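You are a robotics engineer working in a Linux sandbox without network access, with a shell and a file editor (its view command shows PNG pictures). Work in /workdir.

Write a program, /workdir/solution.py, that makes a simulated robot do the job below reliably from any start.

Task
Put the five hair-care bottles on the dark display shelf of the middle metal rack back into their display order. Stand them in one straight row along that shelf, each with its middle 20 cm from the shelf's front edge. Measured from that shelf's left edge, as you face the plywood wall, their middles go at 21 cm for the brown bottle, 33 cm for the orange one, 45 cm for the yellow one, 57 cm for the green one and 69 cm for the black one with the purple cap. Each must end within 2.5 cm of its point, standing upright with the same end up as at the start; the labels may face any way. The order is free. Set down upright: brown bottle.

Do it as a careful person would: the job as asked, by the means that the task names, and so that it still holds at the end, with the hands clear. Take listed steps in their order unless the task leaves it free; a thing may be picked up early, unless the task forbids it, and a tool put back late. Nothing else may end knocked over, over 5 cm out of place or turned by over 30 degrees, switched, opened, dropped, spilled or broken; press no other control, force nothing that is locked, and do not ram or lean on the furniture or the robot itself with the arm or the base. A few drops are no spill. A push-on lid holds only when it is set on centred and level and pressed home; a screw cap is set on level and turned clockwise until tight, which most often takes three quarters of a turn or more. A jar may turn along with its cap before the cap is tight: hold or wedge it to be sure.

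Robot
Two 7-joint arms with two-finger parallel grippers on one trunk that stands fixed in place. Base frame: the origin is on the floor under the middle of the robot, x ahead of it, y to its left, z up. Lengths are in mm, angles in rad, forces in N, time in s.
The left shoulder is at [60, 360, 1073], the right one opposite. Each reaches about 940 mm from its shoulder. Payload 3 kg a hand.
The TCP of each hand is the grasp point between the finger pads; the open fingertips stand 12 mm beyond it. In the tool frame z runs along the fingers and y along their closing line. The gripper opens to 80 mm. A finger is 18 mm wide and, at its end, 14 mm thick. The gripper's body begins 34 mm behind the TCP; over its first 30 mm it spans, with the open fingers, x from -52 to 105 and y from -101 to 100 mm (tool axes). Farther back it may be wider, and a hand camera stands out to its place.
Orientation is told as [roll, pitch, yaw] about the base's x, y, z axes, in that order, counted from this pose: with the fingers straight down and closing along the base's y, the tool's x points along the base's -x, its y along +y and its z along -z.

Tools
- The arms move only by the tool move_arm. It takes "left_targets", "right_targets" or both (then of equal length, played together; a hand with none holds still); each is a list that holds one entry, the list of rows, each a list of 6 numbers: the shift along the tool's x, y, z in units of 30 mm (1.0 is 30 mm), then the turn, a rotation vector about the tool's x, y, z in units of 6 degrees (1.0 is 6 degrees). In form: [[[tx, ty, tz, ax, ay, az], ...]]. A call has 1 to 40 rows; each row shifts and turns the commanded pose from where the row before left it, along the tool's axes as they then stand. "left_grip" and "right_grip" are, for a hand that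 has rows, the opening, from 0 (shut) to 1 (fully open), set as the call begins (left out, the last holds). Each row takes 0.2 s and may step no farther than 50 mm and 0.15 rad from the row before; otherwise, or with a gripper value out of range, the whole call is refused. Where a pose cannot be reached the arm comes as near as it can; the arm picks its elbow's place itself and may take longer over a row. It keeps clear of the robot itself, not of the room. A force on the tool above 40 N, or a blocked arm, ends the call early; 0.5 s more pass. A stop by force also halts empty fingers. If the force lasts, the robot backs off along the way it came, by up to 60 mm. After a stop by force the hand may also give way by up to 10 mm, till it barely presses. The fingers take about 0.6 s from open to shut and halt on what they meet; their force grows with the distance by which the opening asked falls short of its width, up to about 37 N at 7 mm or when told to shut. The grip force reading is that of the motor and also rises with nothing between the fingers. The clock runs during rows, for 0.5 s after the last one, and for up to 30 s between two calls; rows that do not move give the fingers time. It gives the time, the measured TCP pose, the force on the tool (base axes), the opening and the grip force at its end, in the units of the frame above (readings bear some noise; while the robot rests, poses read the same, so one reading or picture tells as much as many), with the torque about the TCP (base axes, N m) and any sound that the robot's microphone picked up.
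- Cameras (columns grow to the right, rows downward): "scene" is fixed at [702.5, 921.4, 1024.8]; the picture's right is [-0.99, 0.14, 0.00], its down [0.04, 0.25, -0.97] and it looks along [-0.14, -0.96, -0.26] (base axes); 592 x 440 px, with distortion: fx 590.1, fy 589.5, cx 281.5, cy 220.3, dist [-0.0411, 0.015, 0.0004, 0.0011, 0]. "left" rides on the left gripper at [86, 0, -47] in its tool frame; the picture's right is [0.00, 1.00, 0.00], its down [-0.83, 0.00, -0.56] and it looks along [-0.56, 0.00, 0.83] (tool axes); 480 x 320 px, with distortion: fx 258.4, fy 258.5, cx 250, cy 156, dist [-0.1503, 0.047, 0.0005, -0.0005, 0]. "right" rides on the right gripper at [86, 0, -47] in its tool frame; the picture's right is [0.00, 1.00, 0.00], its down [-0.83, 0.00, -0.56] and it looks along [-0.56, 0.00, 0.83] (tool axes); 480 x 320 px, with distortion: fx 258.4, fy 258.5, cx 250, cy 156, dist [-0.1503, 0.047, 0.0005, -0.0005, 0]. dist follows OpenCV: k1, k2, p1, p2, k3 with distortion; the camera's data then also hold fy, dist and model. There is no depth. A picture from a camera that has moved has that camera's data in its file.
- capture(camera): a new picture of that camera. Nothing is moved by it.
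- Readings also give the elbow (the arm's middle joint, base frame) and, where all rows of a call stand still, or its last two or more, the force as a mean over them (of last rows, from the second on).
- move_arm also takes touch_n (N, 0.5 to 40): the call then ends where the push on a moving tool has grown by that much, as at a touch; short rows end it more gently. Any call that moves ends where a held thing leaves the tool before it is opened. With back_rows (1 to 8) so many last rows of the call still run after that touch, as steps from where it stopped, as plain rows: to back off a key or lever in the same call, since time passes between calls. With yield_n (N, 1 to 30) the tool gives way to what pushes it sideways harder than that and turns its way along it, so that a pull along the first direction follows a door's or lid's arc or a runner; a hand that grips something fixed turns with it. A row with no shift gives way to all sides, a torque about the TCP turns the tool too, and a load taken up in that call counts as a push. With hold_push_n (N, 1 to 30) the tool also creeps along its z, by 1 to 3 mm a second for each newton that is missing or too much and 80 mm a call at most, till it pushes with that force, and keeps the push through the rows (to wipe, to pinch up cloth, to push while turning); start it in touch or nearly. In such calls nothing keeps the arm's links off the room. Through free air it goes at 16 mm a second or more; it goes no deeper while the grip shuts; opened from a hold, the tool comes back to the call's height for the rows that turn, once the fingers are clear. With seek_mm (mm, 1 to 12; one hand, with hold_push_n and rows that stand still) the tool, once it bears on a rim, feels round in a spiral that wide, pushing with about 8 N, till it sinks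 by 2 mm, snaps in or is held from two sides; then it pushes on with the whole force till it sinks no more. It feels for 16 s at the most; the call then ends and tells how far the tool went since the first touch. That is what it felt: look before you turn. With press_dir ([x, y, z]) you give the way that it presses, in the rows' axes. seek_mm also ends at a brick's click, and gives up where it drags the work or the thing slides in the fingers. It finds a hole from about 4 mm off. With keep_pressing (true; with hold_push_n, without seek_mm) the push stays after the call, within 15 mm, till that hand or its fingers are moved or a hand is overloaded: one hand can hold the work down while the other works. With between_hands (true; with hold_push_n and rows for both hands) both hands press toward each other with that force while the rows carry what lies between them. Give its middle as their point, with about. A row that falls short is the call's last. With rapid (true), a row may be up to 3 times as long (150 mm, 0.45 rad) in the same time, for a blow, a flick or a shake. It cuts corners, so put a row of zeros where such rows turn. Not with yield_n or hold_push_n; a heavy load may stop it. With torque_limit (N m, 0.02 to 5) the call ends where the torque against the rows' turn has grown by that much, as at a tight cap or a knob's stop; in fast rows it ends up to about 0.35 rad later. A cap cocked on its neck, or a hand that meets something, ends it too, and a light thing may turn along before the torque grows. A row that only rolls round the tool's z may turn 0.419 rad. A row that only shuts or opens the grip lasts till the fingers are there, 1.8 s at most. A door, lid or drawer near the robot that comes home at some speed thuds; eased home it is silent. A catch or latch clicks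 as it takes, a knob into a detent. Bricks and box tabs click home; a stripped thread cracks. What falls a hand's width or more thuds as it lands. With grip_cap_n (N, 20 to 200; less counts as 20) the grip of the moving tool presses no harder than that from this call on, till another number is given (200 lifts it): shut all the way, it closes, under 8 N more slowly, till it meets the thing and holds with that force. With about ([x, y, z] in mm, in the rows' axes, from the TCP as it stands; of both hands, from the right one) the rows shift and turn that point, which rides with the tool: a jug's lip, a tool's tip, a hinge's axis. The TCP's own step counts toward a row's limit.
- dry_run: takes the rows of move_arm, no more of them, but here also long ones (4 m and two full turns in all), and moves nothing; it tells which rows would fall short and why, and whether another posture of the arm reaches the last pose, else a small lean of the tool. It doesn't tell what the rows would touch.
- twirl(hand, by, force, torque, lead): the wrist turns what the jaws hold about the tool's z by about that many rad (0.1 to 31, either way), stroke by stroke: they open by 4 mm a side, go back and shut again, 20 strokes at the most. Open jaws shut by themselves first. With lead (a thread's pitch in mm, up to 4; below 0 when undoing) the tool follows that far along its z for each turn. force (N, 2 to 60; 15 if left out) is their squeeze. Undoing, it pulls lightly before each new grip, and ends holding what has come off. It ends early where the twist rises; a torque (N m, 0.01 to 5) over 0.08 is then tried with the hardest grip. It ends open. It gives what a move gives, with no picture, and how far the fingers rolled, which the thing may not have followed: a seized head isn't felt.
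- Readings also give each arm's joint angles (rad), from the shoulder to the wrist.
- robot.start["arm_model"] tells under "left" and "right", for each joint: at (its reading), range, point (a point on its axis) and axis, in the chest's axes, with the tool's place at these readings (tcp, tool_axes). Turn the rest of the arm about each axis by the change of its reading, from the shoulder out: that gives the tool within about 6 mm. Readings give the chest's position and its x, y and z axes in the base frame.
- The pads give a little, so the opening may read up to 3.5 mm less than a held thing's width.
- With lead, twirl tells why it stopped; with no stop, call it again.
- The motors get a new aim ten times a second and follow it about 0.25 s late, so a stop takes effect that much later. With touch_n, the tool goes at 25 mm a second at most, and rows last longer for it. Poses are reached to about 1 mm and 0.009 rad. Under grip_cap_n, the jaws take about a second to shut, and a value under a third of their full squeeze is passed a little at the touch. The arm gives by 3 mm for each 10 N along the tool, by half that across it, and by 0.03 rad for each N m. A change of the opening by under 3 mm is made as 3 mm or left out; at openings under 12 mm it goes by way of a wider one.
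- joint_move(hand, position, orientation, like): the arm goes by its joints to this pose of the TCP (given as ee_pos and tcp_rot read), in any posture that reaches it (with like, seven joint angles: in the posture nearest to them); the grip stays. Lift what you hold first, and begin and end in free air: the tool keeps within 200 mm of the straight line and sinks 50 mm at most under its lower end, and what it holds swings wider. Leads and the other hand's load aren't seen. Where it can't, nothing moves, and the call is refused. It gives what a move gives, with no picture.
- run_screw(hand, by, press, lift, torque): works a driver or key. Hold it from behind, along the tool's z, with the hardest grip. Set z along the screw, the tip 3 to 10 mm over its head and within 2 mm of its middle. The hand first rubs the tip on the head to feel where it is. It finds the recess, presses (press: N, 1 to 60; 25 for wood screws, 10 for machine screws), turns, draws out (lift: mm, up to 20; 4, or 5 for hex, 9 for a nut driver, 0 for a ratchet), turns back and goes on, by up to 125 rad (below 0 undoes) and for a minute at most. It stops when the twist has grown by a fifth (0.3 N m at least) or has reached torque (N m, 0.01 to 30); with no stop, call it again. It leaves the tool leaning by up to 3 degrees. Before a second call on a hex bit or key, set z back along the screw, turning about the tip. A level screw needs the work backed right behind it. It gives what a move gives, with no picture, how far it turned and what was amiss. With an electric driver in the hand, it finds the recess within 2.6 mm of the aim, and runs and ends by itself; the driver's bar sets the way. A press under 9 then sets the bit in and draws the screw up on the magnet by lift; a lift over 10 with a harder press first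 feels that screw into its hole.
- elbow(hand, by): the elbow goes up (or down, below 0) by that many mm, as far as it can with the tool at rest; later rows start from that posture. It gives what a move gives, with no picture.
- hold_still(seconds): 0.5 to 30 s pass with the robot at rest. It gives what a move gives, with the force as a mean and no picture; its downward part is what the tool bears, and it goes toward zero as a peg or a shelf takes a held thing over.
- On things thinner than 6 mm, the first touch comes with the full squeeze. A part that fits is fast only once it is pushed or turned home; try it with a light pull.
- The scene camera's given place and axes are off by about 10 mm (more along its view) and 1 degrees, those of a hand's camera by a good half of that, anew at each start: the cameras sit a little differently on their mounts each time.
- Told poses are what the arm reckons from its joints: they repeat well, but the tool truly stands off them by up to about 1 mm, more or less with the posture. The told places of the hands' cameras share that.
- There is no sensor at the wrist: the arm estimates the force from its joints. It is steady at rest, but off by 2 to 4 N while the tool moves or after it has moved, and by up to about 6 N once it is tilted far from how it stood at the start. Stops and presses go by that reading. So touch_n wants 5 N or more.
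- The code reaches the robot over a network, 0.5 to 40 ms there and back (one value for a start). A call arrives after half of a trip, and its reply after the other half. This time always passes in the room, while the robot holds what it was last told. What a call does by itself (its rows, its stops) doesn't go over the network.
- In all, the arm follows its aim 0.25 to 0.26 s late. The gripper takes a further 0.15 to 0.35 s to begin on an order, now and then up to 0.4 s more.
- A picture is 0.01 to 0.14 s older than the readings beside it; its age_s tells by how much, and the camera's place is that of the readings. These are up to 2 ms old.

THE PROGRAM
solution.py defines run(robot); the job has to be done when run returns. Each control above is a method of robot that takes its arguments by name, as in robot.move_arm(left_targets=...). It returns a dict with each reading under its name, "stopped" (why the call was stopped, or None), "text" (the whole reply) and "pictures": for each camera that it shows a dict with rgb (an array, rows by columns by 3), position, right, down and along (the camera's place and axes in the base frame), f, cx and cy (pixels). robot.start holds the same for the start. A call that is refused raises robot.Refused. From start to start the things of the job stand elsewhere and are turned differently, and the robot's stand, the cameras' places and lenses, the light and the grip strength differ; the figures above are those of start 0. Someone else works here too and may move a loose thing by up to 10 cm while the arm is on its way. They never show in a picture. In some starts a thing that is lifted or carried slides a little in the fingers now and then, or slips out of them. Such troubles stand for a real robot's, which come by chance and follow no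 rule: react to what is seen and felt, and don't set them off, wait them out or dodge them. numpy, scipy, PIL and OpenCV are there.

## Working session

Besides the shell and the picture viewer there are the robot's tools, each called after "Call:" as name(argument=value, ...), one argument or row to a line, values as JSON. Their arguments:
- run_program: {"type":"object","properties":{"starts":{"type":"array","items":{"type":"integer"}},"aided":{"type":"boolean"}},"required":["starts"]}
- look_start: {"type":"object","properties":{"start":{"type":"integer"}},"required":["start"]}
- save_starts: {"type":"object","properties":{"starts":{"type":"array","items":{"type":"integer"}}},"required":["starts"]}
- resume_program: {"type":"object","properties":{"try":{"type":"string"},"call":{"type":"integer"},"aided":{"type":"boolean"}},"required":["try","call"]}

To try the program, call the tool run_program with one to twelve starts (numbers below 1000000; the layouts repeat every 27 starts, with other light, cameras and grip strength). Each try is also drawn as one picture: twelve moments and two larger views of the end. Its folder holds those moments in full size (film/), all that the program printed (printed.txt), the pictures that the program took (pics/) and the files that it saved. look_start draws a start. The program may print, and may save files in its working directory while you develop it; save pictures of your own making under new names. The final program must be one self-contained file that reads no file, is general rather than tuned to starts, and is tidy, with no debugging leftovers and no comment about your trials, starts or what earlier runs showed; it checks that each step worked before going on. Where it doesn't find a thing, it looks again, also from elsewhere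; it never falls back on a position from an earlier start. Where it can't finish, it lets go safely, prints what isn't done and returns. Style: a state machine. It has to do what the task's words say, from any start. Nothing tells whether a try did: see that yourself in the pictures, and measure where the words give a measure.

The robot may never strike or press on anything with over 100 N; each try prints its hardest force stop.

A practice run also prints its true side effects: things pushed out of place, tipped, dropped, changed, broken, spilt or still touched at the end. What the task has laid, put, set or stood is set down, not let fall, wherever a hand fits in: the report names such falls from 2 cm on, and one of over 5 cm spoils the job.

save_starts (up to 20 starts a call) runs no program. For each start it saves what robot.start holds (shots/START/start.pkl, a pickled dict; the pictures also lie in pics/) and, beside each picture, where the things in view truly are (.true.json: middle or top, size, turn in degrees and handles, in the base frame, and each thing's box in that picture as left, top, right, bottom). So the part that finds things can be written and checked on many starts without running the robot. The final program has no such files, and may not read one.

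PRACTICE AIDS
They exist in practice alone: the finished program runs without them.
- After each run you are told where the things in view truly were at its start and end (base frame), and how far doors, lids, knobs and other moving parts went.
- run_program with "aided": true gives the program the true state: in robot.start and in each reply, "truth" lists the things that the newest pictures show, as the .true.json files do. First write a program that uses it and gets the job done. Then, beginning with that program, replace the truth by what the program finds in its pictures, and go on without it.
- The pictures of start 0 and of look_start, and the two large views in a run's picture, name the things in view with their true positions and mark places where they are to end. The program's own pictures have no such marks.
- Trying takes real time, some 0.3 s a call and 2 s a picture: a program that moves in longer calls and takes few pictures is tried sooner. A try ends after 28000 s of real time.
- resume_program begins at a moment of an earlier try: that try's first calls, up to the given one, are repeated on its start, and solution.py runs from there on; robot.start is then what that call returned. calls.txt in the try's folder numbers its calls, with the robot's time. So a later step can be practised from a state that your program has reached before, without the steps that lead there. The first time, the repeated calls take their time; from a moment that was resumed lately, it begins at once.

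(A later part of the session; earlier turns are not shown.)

```bash
cd /workdir; ls -la . src; cat src/head.py; cat src/a_vision.py
```

```text
.:
total 96
drwxr-xr-x  7 agent agent 4096 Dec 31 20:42 .
drwxr-xr-x 22 root  root  4096 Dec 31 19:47 ..
-rw-r--r--  1 agent agent 7268 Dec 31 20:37 calib.pkl
-rw-r--r--  1 agent agent 1415 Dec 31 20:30 colstat.py
-rw-r--r--  1 agent agent 2879 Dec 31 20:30 dev.py
-rw-r--r--  1 agent agent 1019 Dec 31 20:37 edgeprof.py
-rw-r--r--  1 agent agent 3511 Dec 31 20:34 fitshape.py
-rw-r--r--  1 agent agent 2125 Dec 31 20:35 mounts_true.pkl
-rw-r--r--  1 agent agent 2893 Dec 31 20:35 mounts_true10.pkl
drwxr-xr-x  2 agent agent 4096 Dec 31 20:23 pics
drwxr-xr-x 17 agent agent 4096 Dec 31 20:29 runs
-rw-r--r--  1 agent agent  452 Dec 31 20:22 sheet.py
-rw-r--r--  1 agent agent  413 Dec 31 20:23 sheet2.py
drwxr-xr-x 32 agent agent 4096 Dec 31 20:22 shots
-rw-r--r--  1 agent agent 1495 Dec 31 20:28 solution.py
drwxr-xr-x  2 agent agent 4096 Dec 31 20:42 src
drwxr-xr-x  3 agent agent 4096 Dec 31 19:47 start0
-rw-r--r--  1 agent agent  780 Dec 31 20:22 tab.py
-rw-r--r--  1 agent agent 2204 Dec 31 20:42 tplan.py
-rw-r--r--  1 agent agent 1684 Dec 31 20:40 tshelf.py
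-rw-r--r--  1 agent agent 1658 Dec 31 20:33 tv.py
-rw-r--r--  1 agent agent  990 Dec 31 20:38 wall.py
-rw-r--r--  1 agent agent 1050 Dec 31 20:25 wire.py

src:
total 52
drwxr-xr-x 2 agent agent  4096 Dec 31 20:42 .
drwxr-xr-x 7 agent agent  4096 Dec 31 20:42 ..
-rw-r--r-- 1 agent agent 19605 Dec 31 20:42 a_vision.py
-rw-r--r-- 1 agent agent 16783 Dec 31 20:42 b_plan.py
-rw-r--r-- 1 agent agent   252 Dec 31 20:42 head.py
from collections import namedtuple
from functools import lru_cache
from itertools import product

import cv2
import numpy as np
from scipy.sparse import csr_matrix
from scipy.sparse.csgraph import dijkstra
from scipy.spatial.transform import Rotation

# ------------------------------------------------------------------ the things

ROW_DEPTH = 200.0
ROW_PLACES = {"brown": 210.0, "orange": 330.0, "yellow": 450.0, "green": 570.0, "black": 690.0}
SHELF_WIDTH, SHELF_DEPTH, SHELF_HEIGHT = 900.0, 348.0, 600.0

Shape = namedtuple("Shape", "long short height parts")
Part = namedtuple("Part", "colour foot top rounding")
SHAPES = {
    "brown": Shape(29.5, 20.5, 213.0, (Part("brown", 19.0, 210.5, 3.0),)),
    "orange": Shape(29.5, 20.5, 213.0, (Part("orange", 19.0, 210.5, 3.0),)),
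    "yellow": Shape(29.5, 20.5, 213.0, (Part("yellow", 19.0, 210.5, 3.0),)),
    "green": Shape(30.7, 17.2, 214.0, (Part("green", 3.0, 187.0, 0.0), Part("tan", 187.0, 213.5, 3.5))),
    "black": Shape(32.5, 17.7, 219.0, (Part("purple", 182.0, 217.5, 2.0),)),
}
SQUARENESS = 2.7
SPECK = cv2.getStructuringElement(cv2.MORPH_ELLIPSE, (5, 5))

# Ranges of hue (degrees) and saturation, and the least brightness, after white balance.
COLOURS = {
    "orange": ((12, 34), (0.78, 1.01), 0.14),
    "yellow": ((36, 54), (0.87, 1.01), 0.20),
    "brown": ((33, 49), (0.54, 0.86), 0.08),
    "green": ((95, 140), (0.60, 1.01), 0.07),
    "tan": ((26, 44), (0.27, 0.53), 0.16),
    "purple": ((244, 280), (0.22, 0.60), 0.16),
    "wood": ((45, 80), (0.18, 0.53), 0.12),
}


def turn_z(angle):
    c, s = np.cos(angle), np.sin(angle)
    return np.array([[c, -s, 0.0], [s, c, 0.0], [0.0, 0.0, 1.0]])


def turn(vector):
    return cv2.Rodrigues(np.asarray(vector, float))[0]


def wrap(angle, period=2 * np.pi):
    return (angle + period / 2) % period - period / 2


def section(shape, count, inset=0.0):
    """Points round the oval section of a bottle."""
    t = (np.arange(count) + 0.5) * 2 * np.pi / count
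    ring = np.stack([np.cos(t), np.sin(t)], 1)
    ring /= (np.abs(ring) ** SQUARENESS).sum(1, keepdims=True) ** (1 / SQUARENESS)
    return ring * [shape.long - inset, shape.short - inset]


@lru_cache(maxsize=None)
def hull_points(shape, part):
    """Points whose convex hull is one coloured part of a bottle, in the bottle's axes."""
    r = part.rounding
    levels = [(part.foot, 0.0), (part.top - r, 0.0), (part.top - 0.3 * r, 0.3 * r), (part.top, r)]
    return np.vstack([np.c_[section(shape, 40, inset), np.full(40, z)] for z, inset in levels])


def bottle_axes(pose):
    """A pose is the foot's x, y, z, the long side's heading, and the lean about x and y."""
    return turn([pose[4], pose[5], 0.0]) @ turn_z(pose[3])


def on_bottle(pose, points):
    return points @ bottle_axes(pose).T + pose[:3]


# ---------------------------------------------------------------------- seeing


class View:
    """A hand camera's picture, white-balanced on the fingers and sorted by colour."""

    def __init__(self, picture, mount, tool):
        self.mount = mount
        self.tool = tool
        self.told_place = np.array(picture["position"], float)
        self.told_axes = np.array([picture["right"], picture["down"], picture["along"]], float)
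        self.focal = np.array([picture["f"], picture.get("fy", picture["f"])], float)
        self.centre = np.array([picture["cx"], picture["cy"]], float)
        self.dist = np.array(picture.get("dist", np.zeros(5)), float)
        image = picture["rgb"].astype(np.float32) / 255
        self.size = np.array(image.shape[1::-1])
        smooth = cv2.GaussianBlur(image, (0, 0), 1.0)
        white = self.white_of(smooth)
        self.image = cv2.GaussianBlur(image, (0, 0), 0.6) / white
        hue, sat, val = cv2.split(cv2.cvtColor(smooth / white, cv2.COLOR_RGB2HSV))
        self.masks = {}
        for colour, (hues, sats, least) in COLOURS.items():
            mask = (hue > hues[0]) & (hue < hues[1]) & (sat > sats[0]) & (sat < sats[1]) & (val > least)
            self.masks[colour] = cv2.morphologyEx(mask.astype(np.uint8), cv2.MORPH_OPEN, SPECK)

    @staticmethod
    def white_of(image):
        pixels = image[3 * len(image) // 4:].reshape(-1, 3)
        high, low = pixels.max(1), pixels.min(1)
        grey = pixels[(high < 0.96) & (high > 0.1) & (low > 0.78 * high) & (pixels[:, 2] > 0.88 * pixels[:, 1])]
        if len(grey) < 100:
            return np.ones(3, np.float32)
        grey = grey[grey[:, 1] >= np.median(grey[:, 1])]
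        return np.median(grey / grey[:, 1:2], 0)

    def frame(self):
        """The camera's place and axes, corrected by the mount's shift and turn."""
        return self.told_place + self.mount[:3] @ self.told_axes, turn(self.mount[3:]) @ self.told_axes

    def in_camera(self, points):
        place, axes = self.frame()
        return (points - place) @ axes.T

    def project(self, points):
        """Pixels of points; those that the lens cannot see land far outside the picture."""
        local = self.in_camera(points)
        flat = local[..., :2] / np.maximum(local[..., 2:], 1.0)
        x, y = flat[..., 0], flat[..., 1]
        r2 = np.minimum(x * x + y * y, 2.2)
        k1, k2, p1, p2, k3 = self.dist
        bent = flat * (1 + r2 * (k1 + r2 * (k2 + r2 * k3)))[..., None]
        skew = np.stack([2 * p1 * x * y + p2 * (r2 + 2 * x * x), p1 * (r2 + 2 * y * y) + 2 * p2 * x * y], -1)
        return (bent + skew * (r2 < 2.2)[..., None]) * self.focal + self.centre

    def rays(self, pixels):
        lens = np.array([[self.focal[0], 0, self.centre[0]], [0, self.focal[1], self.centre[1]], [0, 0, 1]])
        flat = cv2.undistortPoints(pixels.astype(float)[:, None], lens, self.dist)[:, 0]
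        return np.c_[flat, np.ones(len(flat))] @ self.frame()[1]

    def inside(self, pixels, margin=2):
        return ((pixels >= margin) & (pixels <= self.size - 1 - margin)).all(-1)

    @staticmethod
    def sample(image, pixels):
        pixels = np.clip(pixels, -9, 9999).astype(np.float32)
        return cv2.remap(image, pixels[..., 0], pixels[..., 1], cv2.INTER_LINEAR, borderMode=cv2.BORDER_REPLICATE)

    def behind_fingers(self, points):
        """Which points the hand's own fingers may hide."""
        place, axes, opening = self.tool
        eye = (self.frame()[0] - place) @ axes
        aim = (points - place) @ axes - eye
        hidden = np.zeros(aim.shape[:-1], bool)
        for x in (-10.0, 0.0, 12.0):
            share = (x - eye[0]) / np.minimum(aim[..., 0], -1e-6)
            y, z = np.abs(eye[1] + share * aim[..., 1]) - opening / 2, eye[2] + share * aim[..., 2]
            hidden |= (share < 1.02) & (z < 16) & (y > -3) & (y < 20 + np.maximum(0, -z))
        return hidden

    def behind_bottles(self, points, poses):
        """Which points the given bottles hide."""
        hidden = np.zeros(len(points), bool)
        for name, pose in poses.items():
            shape, axes = SHAPES[name], bottle_axes(pose)
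            start = (points - pose[:3]) @ axes
            way = (self.frame()[0] - pose[:3]) @ axes - start
            scale = np.array([shape.long, shape.short]) + 5.0
            flat_start, flat_way = start[:, :2] / scale, way[:, :2] / scale
            limit = np.clip((shape.height + 3 - start[:, 2]) / np.maximum(way[:, 2], 1e-6), 0, 1)
            share = np.clip(-(flat_start * flat_way).sum(1) / ((flat_way ** 2).sum(1) + 1e-9), 0, limit)
            hidden |= (np.linalg.norm(flat_start + share[:, None] * flat_way, axis=1) < 1.05) & (limit > 0)
        return hidden

    def outline(self, shape, part, pose):
        """Points (in the bottle's axes) evenly spread along a part's outline, with pixels and outward normals."""
        points = hull_points(shape, part)
        local = self.in_camera(on_bottle(pose, points))
        points, local = points[local[:, 2] > 15], local[local[:, 2] > 15]
        if len(points) < 20:
            return np.zeros((0, 3)), np.zeros((0, 2)), np.zeros((0, 2))
        flat = local[:, :2] / local[:, 2:]
        ring = cv2.convexHull(flat.astype(np.float32), returnPoints=False)[:, 0]
        ring = np.r_[ring, ring[0]]
        along = np.r_[0, np.cumsum(np.linalg.norm(np.diff(flat[ring], axis=0), axis=1))]
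        steps = np.linspace(0, along[-1], int(np.clip(along[-1] * self.focal[0] / 4, 24, 400)), endpoint=False)
        weighted = np.c_[points[ring], np.ones(len(ring))] / local[ring, 2:]
        spread = np.stack([np.interp(steps, along, column) for column in weighted.T], 1)
        spread = spread[:, :3] / spread[:, 3:]
        pixels = self.project(on_bottle(pose, spread))
        tangent = np.roll(pixels, -1, 0) - np.roll(pixels, 1, 0)
        normals = np.c_[tangent[:, 1], -tangent[:, 0]] / (np.linalg.norm(tangent, axis=1, keepdims=True) + 1e-9)
        return spread, pixels, normals


Edges = namedtuple("Edges", "view name points pixels normals expected")


def find_edges(view, name, pose, others, reach):
    """Looks across the outline that a pose predicts for the places where the bottle's colour ends."""
    shape = SHAPES[name]
    offsets = np.arange(-reach - 5, reach + 6, dtype=float)
    found, expected = [np.zeros((0, 7))], 0
    for part in shape.parts:
        points, pixels, normals = view.outline(shape, part, pose)
        world = on_bottle(pose, points)
        keep = view.inside(pixels, 5) & ~view.behind_fingers(world) & ~view.behind_bottles(world, others)
        if part is not shape.parts[-1]:
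            keep &= points[:, 2] < part.top - 8
        points, pixels, normals = points[keep], pixels[keep], normals[keep]
        expected += len(points)
        if not len(points):
            continue
        line = pixels[:, None] + offsets[None, :, None] * normals[:, None]
        mask = view.sample(view.masks[part.colour].astype(np.float32), line)
        sums = np.c_[np.zeros(len(mask)), np.cumsum(mask, 1)]
        at = np.arange(5, len(offsets) - 5)
        step = (sums[:, at] - sums[:, at - 5]) - (sums[:, at + 6] - sums[:, at + 1])
        best = np.argmax(step - 0.04 * np.abs(offsets[at]), 1)
        rough = pixels + offsets[at][best][:, None] * normals
        across = view.sample(view.image, rough[:, None] + np.arange(-3.0, 4.0)[None, :, None] * normals[:, None])
        contrast = across[:, 0] - across[:, -1]
        strength = (contrast ** 2).sum(1)
        share = ((across - across[:, -1:]) * contrast[:, None]).sum(2) / (strength[:, None] + 1e-9)
        fine = np.clip(share, 0, 1).sum(1) - 3.5
        good = (step[np.arange(len(step)), best] > 3.0) & (strength > 0.05 ** 2) & view.inside(rough, 4)
        found.append(np.c_[points, rough + fine[:, None] * normals, normals][good])
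    found = np.vstack(found)
    return Edges(view, name, found[:, :3], found[:, 3:5], found[:, 5:], expected)


def misfit(edges, pose):
    """How far, in pixels, each edge that was found lies off the outline."""
    return ((edges.view.project(on_bottle(pose, edges.points)) - edges.pixels) * edges.normals).sum(1)


def robust_fit(residuals, start, steps, spread, tolerance, rounds=3):
    """Gauss-Newton with outliers weighed down and a soft pull to the start; gives the values and their sigmas."""
    values, pull = np.array(start, float), np.diag(1 / np.asarray(spread, float) ** 2)
    for _ in range(rounds):
        now = residuals(values)
        slopes = np.stack([(residuals(values + step * unit) - now) / step
                           for step, unit in zip(steps, np.eye(len(values)))], 1)
        weighed = slopes.T / (1 + (now / tolerance) ** 2)
        firmness = weighed @ slopes + pull
        values -= np.linalg.solve(firmness, weighed @ now + pull @ (values - start))
    return values, np.sqrt(np.diag(np.linalg.inv(firmness)))


Fit = namedtuple("Fit", "pose matched expected sigma")
STANDING = [0, 1, 3]
POSE_STEPS = np.array([0.1, 0.1, 0.1, 0.002, 0.001, 0.001])
POSE_SPREAD = np.array([8.0, 8.0, 8.0, 0.4, 0.1, 0.1])


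def fit_bottle(views, name, pose, others, free=STANDING, reaches=(14, 8, 5, 3)):
    """Moves a pose, in its free values, till its outlines lie on the edges in the views."""
    pose, sigma = np.array(pose, float), np.zeros(6)

    def varied(values):
        result = pose.copy()
        result[free] = values
        return result

    for reach in reaches:
        edges = [find_edges(view, name, pose, others, reach) for view in views]
        values, sigma[free] = robust_fit(lambda v: np.concatenate([misfit(e, varied(v)) for e in edges]),
                                         pose[free], POSE_STEPS[free], POSE_SPREAD[free], reach / 4, 2)
        pose = varied(values)
    matched = sum(int((np.abs(misfit(e, pose)) < 1.5).sum()) for e in edges)
    return Fit(pose, matched, sum(e.expected for e in edges), sigma)


def is_sure(fit):
    return fit.matched >= 20 and fit.matched >= 0.55 * fit.expected and fit.sigma[:2].max() < 1.5


def search_bottle(views, name, area, height, others):
    """Finds a standing bottle anywhere in an area (x0, x1, y0, y1): votes for its place, then fits its outline."""
    shape = SHAPES[name]
    part = shape.parts[0]
    grid = np.stack(np.meshgrid(np.arange(area[0], area[1], 7.0), np.arange(area[2], area[3], 7.0)), -1).reshape(-1, 2)
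    core = np.vstack([np.c_[section(shape._replace(long=14.0, short=14.0), 4), np.full(4, z)]
                      for z in np.linspace(part.foot + 3, part.top - 3, 5)])
    votes = np.zeros(len(grid))
    for view in views:
        pixels = np.argwhere(view.masks[part.colour])[:, ::-1]
        if len(pixels) < 120:
            continue
        eye, rays = view.frame()[0], view.rays(pixels[np.linspace(0, len(pixels) - 1, 80).astype(int)])
        slope = rays[:, :2] / np.maximum(-rays[:, 2:], 1e-3)
        near, way = eye[:2] + slope * (eye[2] - height - part.top), slope * (part.top - part.foot)
        gap = grid[:, None] - near
        gap -= np.clip((gap * way).sum(2) / ((way ** 2).sum(1) + 1e-9), 0, 1)[..., None] * way
        explained = np.clip((36 - np.linalg.norm(gap, axis=2)) / 14, 0, 1).mean(1)
        spots = view.project(np.c_[grid, np.full(len(grid), height)][:, None] + core)
        missing = view.inside(spots) & (view.sample(view.masks[part.colour], spots) == 0)
        votes += explained * (1 - 0.5 * missing.mean(1))
    if votes.max() < 0.2:
        return None
    x, y = grid[np.argmax(votes)]
    fits = [fit_bottle(views, name, [x, y, height, heading, 0, 0], others, reaches=(20, 12, 8, 5, 3))
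            for heading in (0.0, np.pi / 3, -np.pi / 3)]
    return max(fits, key=lambda fit: fit.matched)


def calibrate(views, mounts, area):
    """Finds both cameras' mounts, the shelf's height and the bottles from views taken at different turns."""
    height, edges, sightings = SHELF_HEIGHT, [], {}
    for view in views:
        for name in SHAPES:
            fit = search_bottle([view], name, area, height, {})
            if fit and fit.matched >= 20 and fit.matched >= 0.35 * fit.expected:
                edges.append(find_edges(view, name, fit.pose, {}, 5))
                sightings.setdefault(name, []).append(fit)
    if len(sightings) < 3:
        return None
    poses = {}
    for name, fits in sightings.items():
        heading = np.angle(sum(np.exp(2j * fit.pose[3]) / fit.sigma[3] ** 2 for fit in fits)) / 2
        poses[name] = np.r_[np.median([fit.pose[:3] for fit in fits], 0), heading, 0, 0]
    for i, e in enumerate(edges):
        fit = next(f for f in sightings[e.name] if f.pose is not None)
        sightings[e.name] = sightings[e.name][1:]
        edges[i] = e._replace(points=e.points @ turn_z(fit.pose[3] - poses[e.name][3]).T)

    def residuals(values):
        for mount, part in zip(mounts.values(), values[:12].reshape(2, 6)):
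            mount[:] = part
        for pose, (x, y, heading) in zip(poses.values(), values[13:].reshape(-1, 3)):
            pose[:4] = x, y, values[12], heading
        return np.concatenate([misfit(e, poses[e.name]) for e in edges])

    values = np.r_[np.zeros(12), height, np.concatenate([pose[STANDING] for pose in poses.values()])]
    steps = np.r_[np.tile([0.1] * 3 + [0.0005] * 3, 2), 0.1, np.tile(POSE_STEPS[STANDING], len(poses))]
    spread = np.r_[np.tile([6.0] * 3 + [0.015] * 3, 2), 2.0, np.tile(POSE_SPREAD[STANDING], len(poses))]
    for reach in (16, 10, 6, 4, 3, 3):
        values, sigma = robust_fit(residuals, values, steps, spread, reach / 3)
        residuals(values)
        edges = [find_edges(view, name, pose, without(poses, name), reach)
                 for view in views for name, pose in poses.items()]
    final = np.abs(residuals(values))
    return values[12], poses, (final < 1.5).sum() / sum(e.expected for e in edges), sigma, edges


def without(poses, name):
    return {other: pose for other, pose in poses.items() if other != name}


class Shelf:
    """The display shelf. Its axes start at the middle of the front edge: x into the rack, y to the left, z up."""

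    def __init__(self, origin, heading):
        self.origin, self.axes = np.array(origin, float), turn_z(heading)

    def local(self, points):
        return (points - self.origin) @ self.axes

    def world(self, points):
        return np.asarray(points, float) @ self.axes.T + self.origin

    def goal(self, name):
        return self.world([ROW_DEPTH, SHELF_WIDTH / 2 - ROW_PLACES[name], 0.0])[:2]

    def area(self):
        corners = self.world([[x, y, 0] for x in (0, SHELF_DEPTH) for y in (-SHELF_WIDTH / 2, SHELF_WIDTH / 2)])
        return corners[:, 0].min(), corners[:, 0].max(), corners[:, 1].min(), corners[:, 1].max()


def find_shelf(views, poses, height):
    """Lays the views' brightness steps on the shelf's plane and finds the board's outline among them."""
    cell = 2.0
    xs, ys = np.arange(400, 1120, cell), np.arange(-660, 660, cell)
    plane = np.stack(np.broadcast_arrays(xs[:, None], ys[None], height), -1)
    total, count = np.zeros((2, len(xs), len(ys))), np.zeros((len(xs), len(ys)))
    for view in views:
        covered = np.zeros(view.image.shape[:2], np.uint8)
        for name, pose in poses.items():
            shape = SHAPES[name]
            pixels = view.outline(shape, Part(None, 0.0, shape.height, 0.0), pose)[1]
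            if len(pixels):
                cv2.fillPoly(covered, [np.clip(pixels, -2000, 2000).astype(np.int32)], 1)
        pixels = view.project(plane)
        free = view.inside(pixels, 4) & ~view.behind_fingers(plane)
        free &= view.sample(cv2.dilate(covered, np.ones((11, 11), np.uint8)), pixels) == 0
        light = cv2.GaussianBlur(np.log(view.sample(view.image, pixels).mean(2) + 0.03), (0, 0), 1.0)
        total += np.array(np.gradient(light)) * free
        count += free
    deeper, leftward = total / np.maximum(count, 2)

    def profile(steps, shelf, across, along, axis):
        points = np.zeros((len(across), len(along), 3))
        points[..., axis], points[..., 1 - axis] = across[:, None], along[None]
        cells = (shelf.world(points)[..., :2] - [xs[0], ys[0]]) / cell
        return View.sample(steps.astype(np.float32), cells[..., ::-1]).mean(1)

    depths, headings = np.arange(740.0, 1100.0), np.radians(np.arange(-8, 8.1, 0.2))
    to_wall = np.array([profile(deeper, Shelf([0, 0, 0], heading), depths, np.arange(-300.0, 300.0, 4), 0)
                        for heading in headings])
    i, j = np.unravel_index(np.argmax(to_wall), to_wall.shape)
    shelf = Shelf(turn_z(headings[i]) @ [depths[j] - SHELF_DEPTH, 0, height], headings[i])

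    middles, side = np.arange(-180.0, 180.0), np.arange(60.0, SHELF_DEPTH - 50, 2)
    left_edge, right_edge, next_board = (profile(leftward, shelf, middles + y, side, 1) for y in (447.5, -447.5, -464))
    score = right_edge - next_board - 2 * left_edge
    k = np.argmax(score)
    if to_wall[i, j] < 0.04 or score[k] < 0.25:
        return None
    return Shelf(shelf.world([0, middles[k], 0]), headings[i])
```

```bash
cd /workdir; cat src/b_plan.py; cat tplan.py
```

```text
# -------------------------------------------------------------------- planning
#
# A hand's config is [x, y, z, yaw, pitch]: its fingers always close along a level line.
# "Room" is the least clearance of a config in mm; reach and joint limits are scaled to match.

SIDES = {"left": 1.0, "right": -1.0}
TOOL_DOWN = np.diag([-1.0, 1.0, -1.0])
FULL_OPENING = 80.0
LEAST_ROOM, AMPLE_ROOM = 4.0, 28.0
LIFT = 16.0
SKIN = 2.0
CELL, YAW_STEP = 13.0, np.radians(15)
HOVER = 290.0
PITCHES = np.radians([0, -10, 10, -20, 20, -28, 28])

# Boxes in the shelf's axes: four posts, the racks on both sides, the shelf overhead, the wall.
RACK = np.array([
    [[-6, 406, -600], [42, 900, 1400]], [[-6, -900, -600], [42, -406, 1400]],
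    [[306, 406, -600], [356, 900, 1400]], [[306, -900, -600], [356, -406, 1400]],
    [[0, -900, 340], [350, -455, 420]], [[-6, -900, 790], [450, 900, 900]], [[438, -900, -600], [900, 900, 1400]],
], float)

# Balls [x, y, z, radius] in the tool's axes: the gripper's body and wrist, and its camera.
HAND_BALLS = np.array(
    [[-10, y, z, 32] for y in (-72, -36, 0, 36, 72) for z in (-62, -92)]
    + [[0, y, -122, 36] for y in (-58, 58)] + [[0, 0, z, 50] for z in (-125, -165, -207, -245)]
    + [[88, 0, -52, 22], [55, 0, -78, 14]], float)
PALM_POINTS = np.array(
    [[x, y, -34, 0] for x in (-24, 24) for y in np.linspace(-100, 100, 9)]
    + [[x, y, z, 0] for x, z in ((72, -44), (92, -32), (106, -48)) for y in (-16, 16)], float)

Grip = namedtuple("Grip", "hand name config opening width across cost")
Plan = namedtuple("Plan", "grip path cost final")


def tool_axes(configs):
    configs = np.asarray(configs, float)
    angles = np.stack([configs[..., 4], configs[..., 3]], -1).reshape(-1, 2)
    return (Rotation.from_euler("yz", angles).as_matrix() @ TOOL_DOWN).reshape(configs.shape[:-1] + (3, 3))


def unit(vectors):
    return vectors / (np.linalg.norm(vectors, axis=-1, keepdims=True) + 1e-9)


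def dot(a, b):
    return (a * b).sum(-1, keepdims=True)


def finger_balls(opening):
    return np.array([[x, side * (opening / 2 + y), z, r] for side in (-1, 1) for x in (-3, 3)
                     for y, z, r in ((7, 5, 7.5), (9, -7, 7.5), (15, -18, 8), (19, -28, 8))], float)


class Arm:
    """One arm's shape with its elbow up, for keeping it off the rack and within its reach."""

    UPPER, FORE, WRIST_BACK, WRIST_UP = 326.6, 392.8, 88.0, 207.0

    def __init__(self, hand, start):
        self.side = SIDES[hand]
        self.model = start["arm_model"][hand]
        self.shoulder = np.array(start["chest position"]) + self.model["point"][0]
        self.swivel = 0.0

    def posture(self, configs):
        """The elbow, the wrist, the forearm's direction and the way from the wrist to the last joint's axis."""
        down = tool_axes(configs)[..., 2]
        last_joint = configs[:, :3] - self.WRIST_UP * down
        forearm = unit(last_joint - self.shoulder)
        for _ in range(4):
            onward = unit(forearm - dot(forearm, down) * down)
            wrist = last_joint - self.WRIST_BACK * onward
            line = unit(wrist - self.shoulder)
            span = np.minimum(dot(wrist - self.shoulder, line), self.UPPER + self.FORE - 1)
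            level = unit(np.cross([0, 0, 1.0], line))
            out = np.cos(self.swivel) * np.cross(line, level) + np.sin(self.swivel) * level
            along = (span ** 2 + self.UPPER ** 2 - self.FORE ** 2) / (2 * span)
            elbow = self.shoulder + along * line + np.sqrt(np.maximum(self.UPPER ** 2 - along ** 2, 0)) * out
            bone = unit(wrist - elbow)
            forearm = 0.978 * bone - 0.21 * unit(out - dot(out, bone) * bone)
        return elbow, wrist, forearm, onward

    def room(self, configs, shelf, boxes):
        """Clearance of the arm and hand from the rack, the end of their reach and the wrist's limits."""
        axes = tool_axes(configs)
        elbow, wrist, forearm, onward = self.posture(configs)
        inward = self.side * np.cross(axes[..., 2], onward)
        links = [(elbow, 85), (wrist, 57), (wrist + 44 * onward, 52), (wrist + 75 * inward, 55),
                 (wrist - 20 * inward, 52)]
        links += [(wrist - back * forearm + aside * inward, radius)
                  for back, aside, radius in ((70, 85, 45), (130, 70, 45), (190, 30, 55), (250, 0, 62), (320, 0, 62))]
        hand = configs[:, None, :3] + HAND_BALLS[:, :3] @ axes.transpose(0, 2, 1)
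        balls = shelf.local(np.concatenate([np.stack([centre for centre, _ in links], 1), hand], 1)).astype(np.float32)
        radii = np.r_[[radius for _, radius in links], HAND_BALLS[:, 3]]
        gaps = np.full(balls.shape[:2], np.inf, np.float32)
        for low, high in boxes.astype(np.float32):
            outside = np.maximum(np.maximum(low - balls, balls - high), 0)
            gaps = np.minimum(gaps, np.einsum("ijk,ijk->ij", outside, outside))

        line = wrist - self.shoulder
        rough = configs[:, 3] - np.arctan2(line[:, 1], line[:, 0])
        exact = np.arctan2(-dot(onward, axes[..., 1]), -dot(onward, axes[..., 0]))[:, 0]
        roll = self.side * (rough + wrap(exact - rough))
        bend = np.arccos(np.clip(dot(forearm, axes[..., 2])[:, 0], -1, 1))
        low, high = self.model["range"][6]
        return np.min([(np.sqrt(gaps) - radii).min(1) - 3, 1.5 * (712 - np.linalg.norm(line, axis=1)),
                       100 * (roll - low - 0.05), 100 * (high - roll - 0.05), 150 * (bend - 0.25),
                       dot(onward, line)[:, 0] - 100], 0)


def strain(room):
    """How much a lack of room counts against a choice."""
    return np.where(room < LEAST_ROOM, np.inf, np.maximum(AMPLE_ROOM - room, 0) / np.maximum(room, 1))


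def span(a, b):
    """The length of a move, with turns counted as the way the gripper's ends go."""
    return np.linalg.norm((np.asarray(b) - a) * [1, 1, 1, 70, 200], axis=-1)


def between(a, b, step):
    return np.linspace(a, b, int(np.ceil(span(a, b) / step)) + 2)


def at_height(configs, z):
    configs = np.array(configs, float)
    configs[..., 2] = z
    return configs


class Planner:
    """Chooses grips and ways among the bottles as they were last seen."""

    def __init__(self, arms, shelf, poses):
        self.arms, self.shelf, self.poses = arms, shelf, poses
        self.hover = shelf.origin[2] + HOVER

    def rest(self, hand):
        """Where an idle hand waits: in front of the rack, with its camera on the shelf."""
        side = SIDES[hand]
        return np.array([min(self.shelf.origin[0] - 130, 440), side * 320, 1020, -side * 0.5, -0.1])

    def arm_room(self, hand, configs):
        idle = self.shelf.local(self.rest(other_hand(hand))[:3])
        boxes = np.concatenate([RACK, [[idle - [260, 125, 20], idle + [85, 125, 400]]]])
        return self.arms[hand].room(configs, self.shelf, boxes)

    def bottle_room(self, configs, balls, skip=None, level=False):
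        """Clearance from the standing bottles of balls that ride with the tool, or (level) that only turn with it."""
        axes = tool_axes(configs * [1, 1, 1, 1, not level])
        centres = configs[:, None, :3] + balls[:, :3] @ axes.transpose(0, 2, 1)
        room = np.full(len(configs), np.inf)
        for name, pose in without(self.poses, skip).items():
            shape = SHAPES[name]
            near = np.linalg.norm(configs[:, :2] - pose[:2], axis=1) < 200
            local = (centres[near] - pose[:3]) @ turn_z(pose[3])
            aside = np.hypot(np.maximum(np.abs(local[..., 0]) - shape.long + shape.short, 0), local[..., 1])
            gaps = np.maximum(aside - shape.short - SKIN - balls[:, 3],
                              3.5 * (local[..., 2] - shape.height - balls[:, 3]))
            room[near] = np.minimum(room[near], gaps.min(1))
        return room

    def open_room(self, hand, name, configs, opening):
        """Room for the open hand round a bottle and straight above it."""
        balls = np.vstack([PALM_POINTS, finger_balls(opening)])
        return np.min([self.arm_room(hand, configs), self.arm_room(hand, at_height(configs, self.hover)),
                       self.bottle_room(configs, balls, name)], 0)

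    def held_room(self, grip, configs):
        """Room for the hand with its bottle, which is to stay over the shelf."""
        shape = SHAPES[grip.name]
        ends = np.linspace(-1, 1, 3)[:, None] * (shape.long - shape.short) * np.eye(3)[int(grip.across)]
        body = np.c_[ends + [0, 0, 100], np.full(3, shape.short + SKIN)]
        x, y, _ = self.shelf.local(configs[:, :3]).T
        to_edge = np.min([x, SHELF_DEPTH - x, SHELF_WIDTH / 2 - 60 - np.abs(y)], 0)
        return np.min([self.arm_room(grip.hand, configs), self.bottle_room(configs, body, grip.name, level=True),
                       self.bottle_room(configs, np.vstack([PALM_POINTS, finger_balls(grip.width)]), grip.name),
                       0.5 * to_edge + 2], 0)

    def grips(self, name):
        """All workable grips on a bottle from above, across its thickness or its width."""
        shape, pose = SHAPES[name], self.poses[name]
        grips = []
        for hand, across in product(SIDES, (False, True)):
            width, half = (2 * shape.long, shape.short) if across else (2 * shape.short, shape.long)
            yaws = wrap(pose[3] + across * np.pi / 2, np.pi) + np.pi * np.arange(-1, 2)
            yaw, pitch = np.array(list(product(yaws, PITCHES))).T
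            depth = np.minimum(20, (34 - half * np.sin(np.abs(pitch))) / np.cos(pitch) - 5)
            configs = np.c_[np.tile(pose[:2], (len(yaw), 1)), pose[2] + shape.height - depth, yaw, pitch]
            openings = np.minimum(FULL_OPENING, width + np.array([38, 26, 16]))
            rooms = np.array([np.minimum(self.open_room(hand, name, configs, opening), 0.9 * (opening - width) - 2)
                              for opening in openings])
            costs = 120 * strain(rooms.max(0)) + 60 * across + 350 * np.abs(pitch) + 40 * np.abs(yaw)
            grips += [Grip(hand, name, config, opening, width, across, cost)
                      for config, opening, cost in zip(configs, openings[rooms.argmax(0)], costs) if cost < np.inf]
        return grips

    def releases(self, grip, place, yaws):
        """The configs that stand a held bottle at a place, and their costs."""
        configs = np.tile(grip.config, (len(yaws), 1))
        configs[:, :2], configs[:, 3] = place, yaws
        room = np.minimum(self.held_room(grip, configs),
                          self.open_room(grip.hand, grip.name, configs, release_opening(grip)))
        return configs, 120 * strain(room) + 30 * np.abs(yaws)

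    def yaws(self, hand, start):
        steps = start + YAW_STEP * np.arange(-26, 27)
        return steps[(SIDES[hand] * steps > -4.2) & (SIDES[hand] * steps < 2.0)]

    def carry(self, grip, start, final=True):
        """The cheapest low way for a held bottle: to its goal, or else to a spot that is in nobody's way."""
        goal, (x0, x1, y0, y1) = self.shelf.goal(grip.name), self.shelf.area()
        y0, y1 = max(y0, min(start[1], goal[1]) - 220), min(y1, max(start[1], goal[1]) + 220)
        xs, ys = (at + CELL * np.arange(min((low - at) // CELL, 0), max((high - at) // CELL, 0) + 1)
                  for at, low, high in ((start[0], x0, x1), (start[1], y0, y1)))
        yaws = np.union1d(self.yaws(grip.hand, start[3]), start[3])
        nodes = np.stack(np.meshgrid(xs, ys, start[2], yaws, start[4], indexing="ij"), -1).reshape(-1, 5)
        first = np.argmin(span(start, nodes))
        room = self.held_room(grip, nodes)
        room[first] = max(room[first], LEAST_ROOM)
        toll = 0.4 + strain(room)

        index = np.arange(len(nodes)).reshape(len(xs), len(ys), len(yaws))
        pairs = []
        for step in product((0, 1), (-1, 0, 1), (-1, 0, 1)):
            if step > (0, 0, 0):
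                here = tuple(slice(max(-d, 0), n - max(d, 0)) for d, n in zip(step, index.shape))
                there = tuple(slice(max(d, 0), n - max(-d, 0)) for d, n in zip(step, index.shape))
                pairs.append([index[here].ravel(), index[there].ravel()])
        a, b = np.concatenate(pairs, 1)
        weights = span(nodes[a], nodes[b]) * (toll[a] + toll[b]) / 2
        usable = np.isfinite(weights)
        graph = csr_matrix((weights[usable], (a[usable], b[usable])), shape=(len(nodes),) * 2)
        costs, before = dijkstra(graph, directed=False, indices=first, return_predecessors=True)

        if final:
            ends = index[np.argmin(np.abs(xs - goal[0])), np.argmin(np.abs(ys - goal[1]))]
            targets, extra = self.releases(grip, goal, yaws)
        else:
            goals = np.array([self.shelf.goal(name) for name in without(SHAPES, grip.name)])
            out_of_way = np.linalg.norm(nodes[:, None, :2] - goals, axis=2).min(1) > 105
            ends = np.flatnonzero(np.isfinite(costs) & out_of_way & (np.linalg.norm(nodes - start, axis=1) > 60))
            if not len(ends):
                return None
            targets, extra = self.releases(grip, nodes[ends, :2], nodes[ends, 3])
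            extra += 400 + 1.5 * np.linalg.norm(nodes[ends, :2] - goal, axis=1)
        best = np.argmin(costs[ends] + extra)
        cost = costs[ends[best]] + extra[best]
        if not np.isfinite(cost):
            return None
        chain = [ends[best]]
        while chain[-1] != first:
            chain.append(before[chain[-1]])
        path = np.vstack([nodes[chain[::-1]], at_height(targets[best], start[2])])
        return Plan(grip, self.straightened(grip, path), grip.cost + cost, final)

    def straightened(self, grip, path):
        def cost(a, b):
            room = np.maximum(self.held_room(grip, between(a, b, 6.0)), 1.0)
            return span(a, b) * np.mean(0.4 + np.maximum(AMPLE_ROOM - room, 0) / room)

        so_far = np.r_[0, np.cumsum([cost(a, b) for a, b in zip(path, path[1:])])]
        kept = [0]
        while kept[-1] < len(path) - 1:
            i = kept[-1]
            kept.append(next(j for j in range(len(path) - 1, i, -1)
                             if cost(path[i], path[j]) <= 1.05 * (so_far[j] - so_far[i]) + 1))
        return path[kept]

    def choose(self, names):
        """The next bottle to move and how: straight to its goal if any can go there, else one out of the way."""
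        grips = [grip for name in names for grip in self.grips(name)]
        options = []
        for grip in grips:
            goal = self.shelf.goal(grip.name)
            ending = self.releases(grip, goal, self.yaws(grip.hand, grip.config[3]))[1].min()
            options.append((grip.cost + ending + 0.4 * np.linalg.norm(goal - grip.config[:2]), grip))
        best = self.cheapest(options, True)
        if best is None or best.cost > 1100:
            blocking = [name for name in names if self.is_in_way(name, names)] or names
            aside = self.cheapest([(grip.cost + 400, grip) for grip in grips if grip.name in blocking], False)
            if aside and (best is None or aside.cost < best.cost):
                return aside
        return best

    def is_in_way(self, name, names):
        return any(np.linalg.norm(self.poses[name][:2] - self.shelf.goal(other)) < 95
                   for other in names if other != name)

    def cheapest(self, options, final):
        best = None
        for least, grip in sorted(options, key=lambda option: option[0])[:8]:
            if least == np.inf or (best and best.cost < least + 80):
                break
            plan = self.carry(grip, grip.config + [0, 0, LIFT, 0, 0], final)
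            if plan and (best is None or plan.cost < best.cost):
                best = plan
        return best

    def travel(self, hand, start, end):
        """A way for the empty hand above the bottles: straight, or by one or two points in between."""
        def worst(path):
            ways = [between(a, b, 12.0) for a, b in zip(path, path[1:])]
            return self.arm_room(hand, np.vstack(ways)).min()

        enough = min(self.arm_room(hand, np.array([start, end])).min() - 3, 20.0)
        if worst([start, end]) >= enough:
            return [end]
        rng = np.random.default_rng(0)
        best, most = None, min(enough, LEAST_ROOM)
        for trial in range(400):
            scatter = rng.normal(size=(2, 5)) * [50, 70, 0, 0.3, 0.1] * min(1, 0.3 + trial / 200)
            vias = start + np.sort(rng.uniform(-0.1, 1.1, (2, 5)).clip(0, 1), 0) * (end - start) + scatter
            room = worst([start, *vias, end])
            if room >= most:
                best, most = [*vias, end], room
            if most >= enough and best:
                break
        return best


def other_hand(hand):
    return "right" if hand == "left" else "left"


def release_opening(grip):
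    return min(FULL_OPENING, grip.width + 28)
from dev import *
import time,sys
exec(open('src/head.py').read()+open('src/a_vision.py').read()+open('src/b_plan.py').read())
def simulate(s,rng=None,verbose=True):
    st=load(s);sh=shelf(s);S=Shelf([sh[0]-178,sh[1],600],0)
    poses={n:np.array([b[0],b[1],600,b[2],0,0]) for n,b in bottles(s).items()}
    P=Planner({h:Arm(h,st) for h in SIDES},S,poses);out=[];cur={h:P.rest(h) for h in SIDES};worst=99;t=time.time()
    when=rng.integers(0,5) if rng else -1
    for step in range(12):
        todo=[n for n in poses if np.linalg.norm(poses[n][:2]-S.goal(n))>10]
        if not todo: break
        if step==when:
            for _ in range(2):
                n=rng.choice(list(poses))
                for _ in range(100):
                    a=rng.uniform(0,7);q=poses[n][:2]+rng.uniform(40,100)*np.array([np.cos(a),np.sin(a)]);l=S.local(np.r_[q,0])
                    if 30<l[0]<315 and abs(l[1])<375 and all(np.linalg.norm(q-p[:2])>72 for p in without(poses,n).values()): poses[n][:2]=q;break
            todo=[n for n in poses if np.linalg.norm(poses[n][:2]-S.goal(n))>10]
        pl=P.choose(todo)
        if pl is None: out.append('STUCK '+str({n:p[[0,1,3]].round(1) for n,p in poses.items()}));worst=-1;break
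        g=pl.grip;way=np.vstack([between(a,b,5) for a,b in zip(pl.path,pl.path[1:])])
        r1=P.open_room(g.hand,g.name,g.config[None],g.opening)[0];r2=P.held_room(g,way).min()
        cur[other_hand(g.hand)]=P.rest(other_hand(g.hand))
        tr=P.travel(g.hand,cur[g.hand],at_height(g.config,P.hover));cur[g.hand]=at_height(pl.path[-1],P.hover)
        worst=min(worst,r1,r2) if tr else -2
        out.append(f"{g.name[:3]}{'' if pl.final else '*'} {g.hand[0]}{'W' if g.across else ''} y{np.degrees(g.config[3]):.0f}>{np.degrees(pl.path[-1][3]):.0f} p{np.degrees(g.config[4]):.0f} r{min(r1,99):.0f}/{r2:.0f} n{len(pl.path)}{'' if tr and len(tr)==1 else ' VIA' if tr else ' NOTRAVEL'}".replace(' p0',''))
        poses[g.name][:2]=pl.path[-1][:2];poses[g.name][3]+=pl.path[-1][3]-g.config[3]
    if verbose or worst<7 or len(out)>7: print(s,f'{time.time()-t:.0f}s',' | '.join(out),flush=True)
    return worst,len(out)
if __name__=='__main__':
    for s in range(27): simulate(s)
```

```bash
cd /workdir; cat dev.py; cat tv.py; cat solution.py
```

```text
import pickle, json, numpy as np, cv2
def load(s): return pickle.load(open(f'shots/{s}/start.pkl','rb'))
def truth(s):
    th={}
    for c in ('scene','left','right'):
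        for t in json.load(open(f'shots/{s}/pics/000_{c}.true.json'))['things']:
            if 'lid' in t['name']: continue
            th[(t['name'],tuple(t.get('centre',t.get('top'))))]=t
    return list(th.values())
def shelf(s):
    for q in (s,s%27,s%27+27):
        try:
            for t in truth(q):
                if 'shelf' in t['name']: return np.array(t['top'])
        except FileNotFoundError: pass
    return np.array([728,0,600.])
def project(p,P):
    P=np.asarray(P,float)
    R=np.array([p['right'],p['down'],p['along']],float)
    c=(P-np.array(p['position']))@R.T
    z=np.maximum(c[...,2],1e-3)
    x=c[...,0]/z;y=c[...,1]/z
    k1,k2,p1,p2,k3=p['dist'];r2=x*x+y*y
    d=1+k1*r2+k2*r2*r2+k3*r2**3
    u=x*d+2*p1*x*y+p2*(r2+2*x*x);v=y*d+p1*(r2+2*y*y)+2*p2*x*y
    uv=np.stack([u*p['f']+p['cx'],v*p['fy']+p['cy']],-1)
    uv[(c[...,2]<10)|(r2>2.5)]=-1e4
    return uv
def rect(p,x0,x1,y0,y1,z,res=1.0):
    X,Y=np.meshgrid(np.arange(x1,x0,-res),np.arange(y1,y0,-res),indexing='ij')
    uv=project(p,np.stack([X,Y,np.full_like(X,z,dtype=float)],-1)).astype(np.float32)
    return cv2.remap(p['rgb'],uv[...,0],uv[...,1],cv2.INTER_CUBIC)
def gamma(im,g=0.5): return (255*(im/255.)**g).astype(np.uint8)
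def line(im,p,a,b,col=(255,0,0),k=1):
    uv=project(p,np.linspace(a,b,40))
    for i in range(39):
        if uv[i,0]>-1e3 and uv[i+1,0]>-1e3:
            cv2.line(im,tuple(((uv[i]+.5)*k-.5).round().astype(int)),tuple(((uv[i+1]+.5)*k-.5).round().astype(int)),col,1)
SURVEY=[0,2,6,8,9,10,12,15,16,19,23,24]
def survey(s):
    st,log=pickle.load(open(f'runs/006_start{s}/log.pkl','rb'))
    return [(h,c['pictures'][h],r) for h,c,r in log]
def bottles(s):
    T=[t for t in truth(s%27) if 'bottle' in t['name']]
    con=sorted([t for t in T if t['size'][2]==213],key=lambda t:-t['centre'][1])
    out=dict(zip(('orange','brown','yellow'),con))
    out['green']=[t for t in T if t['size'][2]==206][0];out['black']=[t for t in T if t['size'][2]==211][0]
    return {k:np.array([*t['centre'][:2],np.radians(t['yaw'])]) for k,t in out.items()}
from scipy.spatial.transform import Rotation as Rot
def fk(model,q,chest=np.array([0,0,1073.])):
    R=np.eye(3);t=np.zeros(3);pts=[];axs=[]
    for a,p,q0,qi in zip(model['axis'],model['point'],model['at'],q):
        a=np.array(a);p=np.array(p)
        pts.append(R@p+t+chest);axs.append(R@a)
        Q=Rot.from_rotvec(a*(qi-q0)).as_matrix()
        t=R@(p-Q@p)+t;R=R@Q
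    return np.array(pts),np.array(axs),R@np.array(model['tcp'])+t+chest
def swivel(pts):
    S,E,W=pts[0],pts[3],pts[4]
    d=(W-S)/np.linalg.norm(W-S);side=np.cross([0,0,1],d);side/=np.linalg.norm(side);up=np.cross(d,side)
    return np.degrees(np.arctan2((E-S)@side,(E-S)@up))
from dev import *
import time,sys
exec(open('src/head.py').read()+open('src/a_vision.py').read())
np.set_printoptions(precision=1,suppress=True,linewidth=200)
R0=np.diag([-1.,1,-1])
def mkviews(s):
    mounts={'left':np.zeros(6),'right':np.zeros(6)}
    V=[View(p,mounts[h],(np.array(r[h+'_ee_pos']),Rot.from_euler('xyz',r[h+'_tcp_rot']).as_matrix()@R0,r[h+'_opening'])) for h,p,r in survey(s)]
    return V,mounts
def show(V,poses,fn='pics/t.png',k=1,cols=4):
    ims=[]
    for v in V:
        im=cv2.resize(gamma(np.clip(v.image*255,0,255),0.7),None,fx=k,fy=k,interpolation=cv2.INTER_CUBIC)
        for n,p in poses.items():
            e=find_edges(v,n,p,without(poses,n),4)
            for part in SHAPES[n].parts:
                for q in v.outline(SHAPES[n],part,p)[1]:
                    if v.inside(q): cv2.circle(im,tuple(((q+.5)*k-.5).round().astype(int)),0,(255,0,0),-1)
            for q in e.pixels: cv2.circle(im,tuple(((q+.5)*k-.5).round().astype(int)),0,(0,255,255),-1)
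        ims.append(im[::-1,::-1])
    while len(ims)%cols: ims.append(ims[0]*0)
    cv2.imwrite(fn,np.vstack([np.hstack(ims[i:i+cols]) for i in range(0,len(ims),cols)])[...,::-1])
if __name__=='__main__':
    out={}
    for s in SURVEY:
        V,mounts=mkviews(s);t=time.time()
        z,poses,q,sig,edges=calibrate(V,mounts,(430,1000,-520,560))
        B=bottles(s);out[s]=(mounts,z,poses)
        print(s,f'z {z:.1f} q {q:.2f} t {time.time()-t:.1f}',*[np.r_[m[:3],np.degrees(m[3:])] for m in mounts.values()],'\n    ',*[f"{n[:3]} {np.r_[poses[n][:2]-B[n][:2],np.degrees(wrap(poses[n][3]-B[n][2],np.pi))]}" for n in poses])
    pickle.dump(out,open('calib.pkl','wb'))
import numpy as np, pickle, time
from scipy.spatial.transform import Rotation as Rot
R0=np.diag([-1.,1,-1])
def rot(rpy): return Rot.from_euler('xyz',rpy).as_matrix()@R0
def pose(r,h): return np.array(r[h+'_ee_pos'],float),rot(r[h+'_tcp_rot'])
def count(a,b): return int(max(1,np.ceil(np.linalg.norm(b[0]-a[0])/35),np.ceil(Rot.from_matrix(a[1].T@b[1]).magnitude()/0.13)))
def rows(a,b,n):
    w=Rot.from_matrix(a[1].T@b[1]).as_rotvec()/n; d=(b[0]-a[0])/n; R=a[1]; out=[]
    for i in range(n):
        out.append([*(R.T@d/30),*(w/np.radians(6))]); R=R@Rot.from_rotvec(w).as_matrix()
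    return [[float(v) for v in r] for r in out]
def run(robot):
    st={'r':robot.start}; log=[]
    def go(L,Rr):
        a,b=pose(st['r'],'left'),pose(st['r'],'right')
        n=max(count(a,L),count(b,Rr))
        st['r']=robot.move_arm(left_targets=[rows(a,L,n)+[[0]*6]],right_targets=[rows(b,Rr,n)+[[0]*6]])
        if st['r']['stopped']: print(st['r']['stopped'])
    def snap():
        for h in ('left','right'):
            c=robot.capture(camera=h); log.append((h,c,st['r']))
    a,b=pose(st['r'],'left'),pose(st['r'],'right')
    go((np.array([*a[0][:2],960]),a[1]),(np.array([*b[0][:2],960]),b[1]))
    d=np.radians
    for x,y,z,p,yw in [(520,170,1030,8,0),(540,170,1030,15,45),(490,170,950,-12,0),(560,180,1010,8,-45),(700,170,1020,12,0)]:
        go((np.array([x,y,z]),rot(d([0,p,yw]))),(np.array([x,-y,z]),rot(d([0,p,-yw]))))
        snap()
    pickle.dump((robot.start,log),open('log.pkl','wb'))
```

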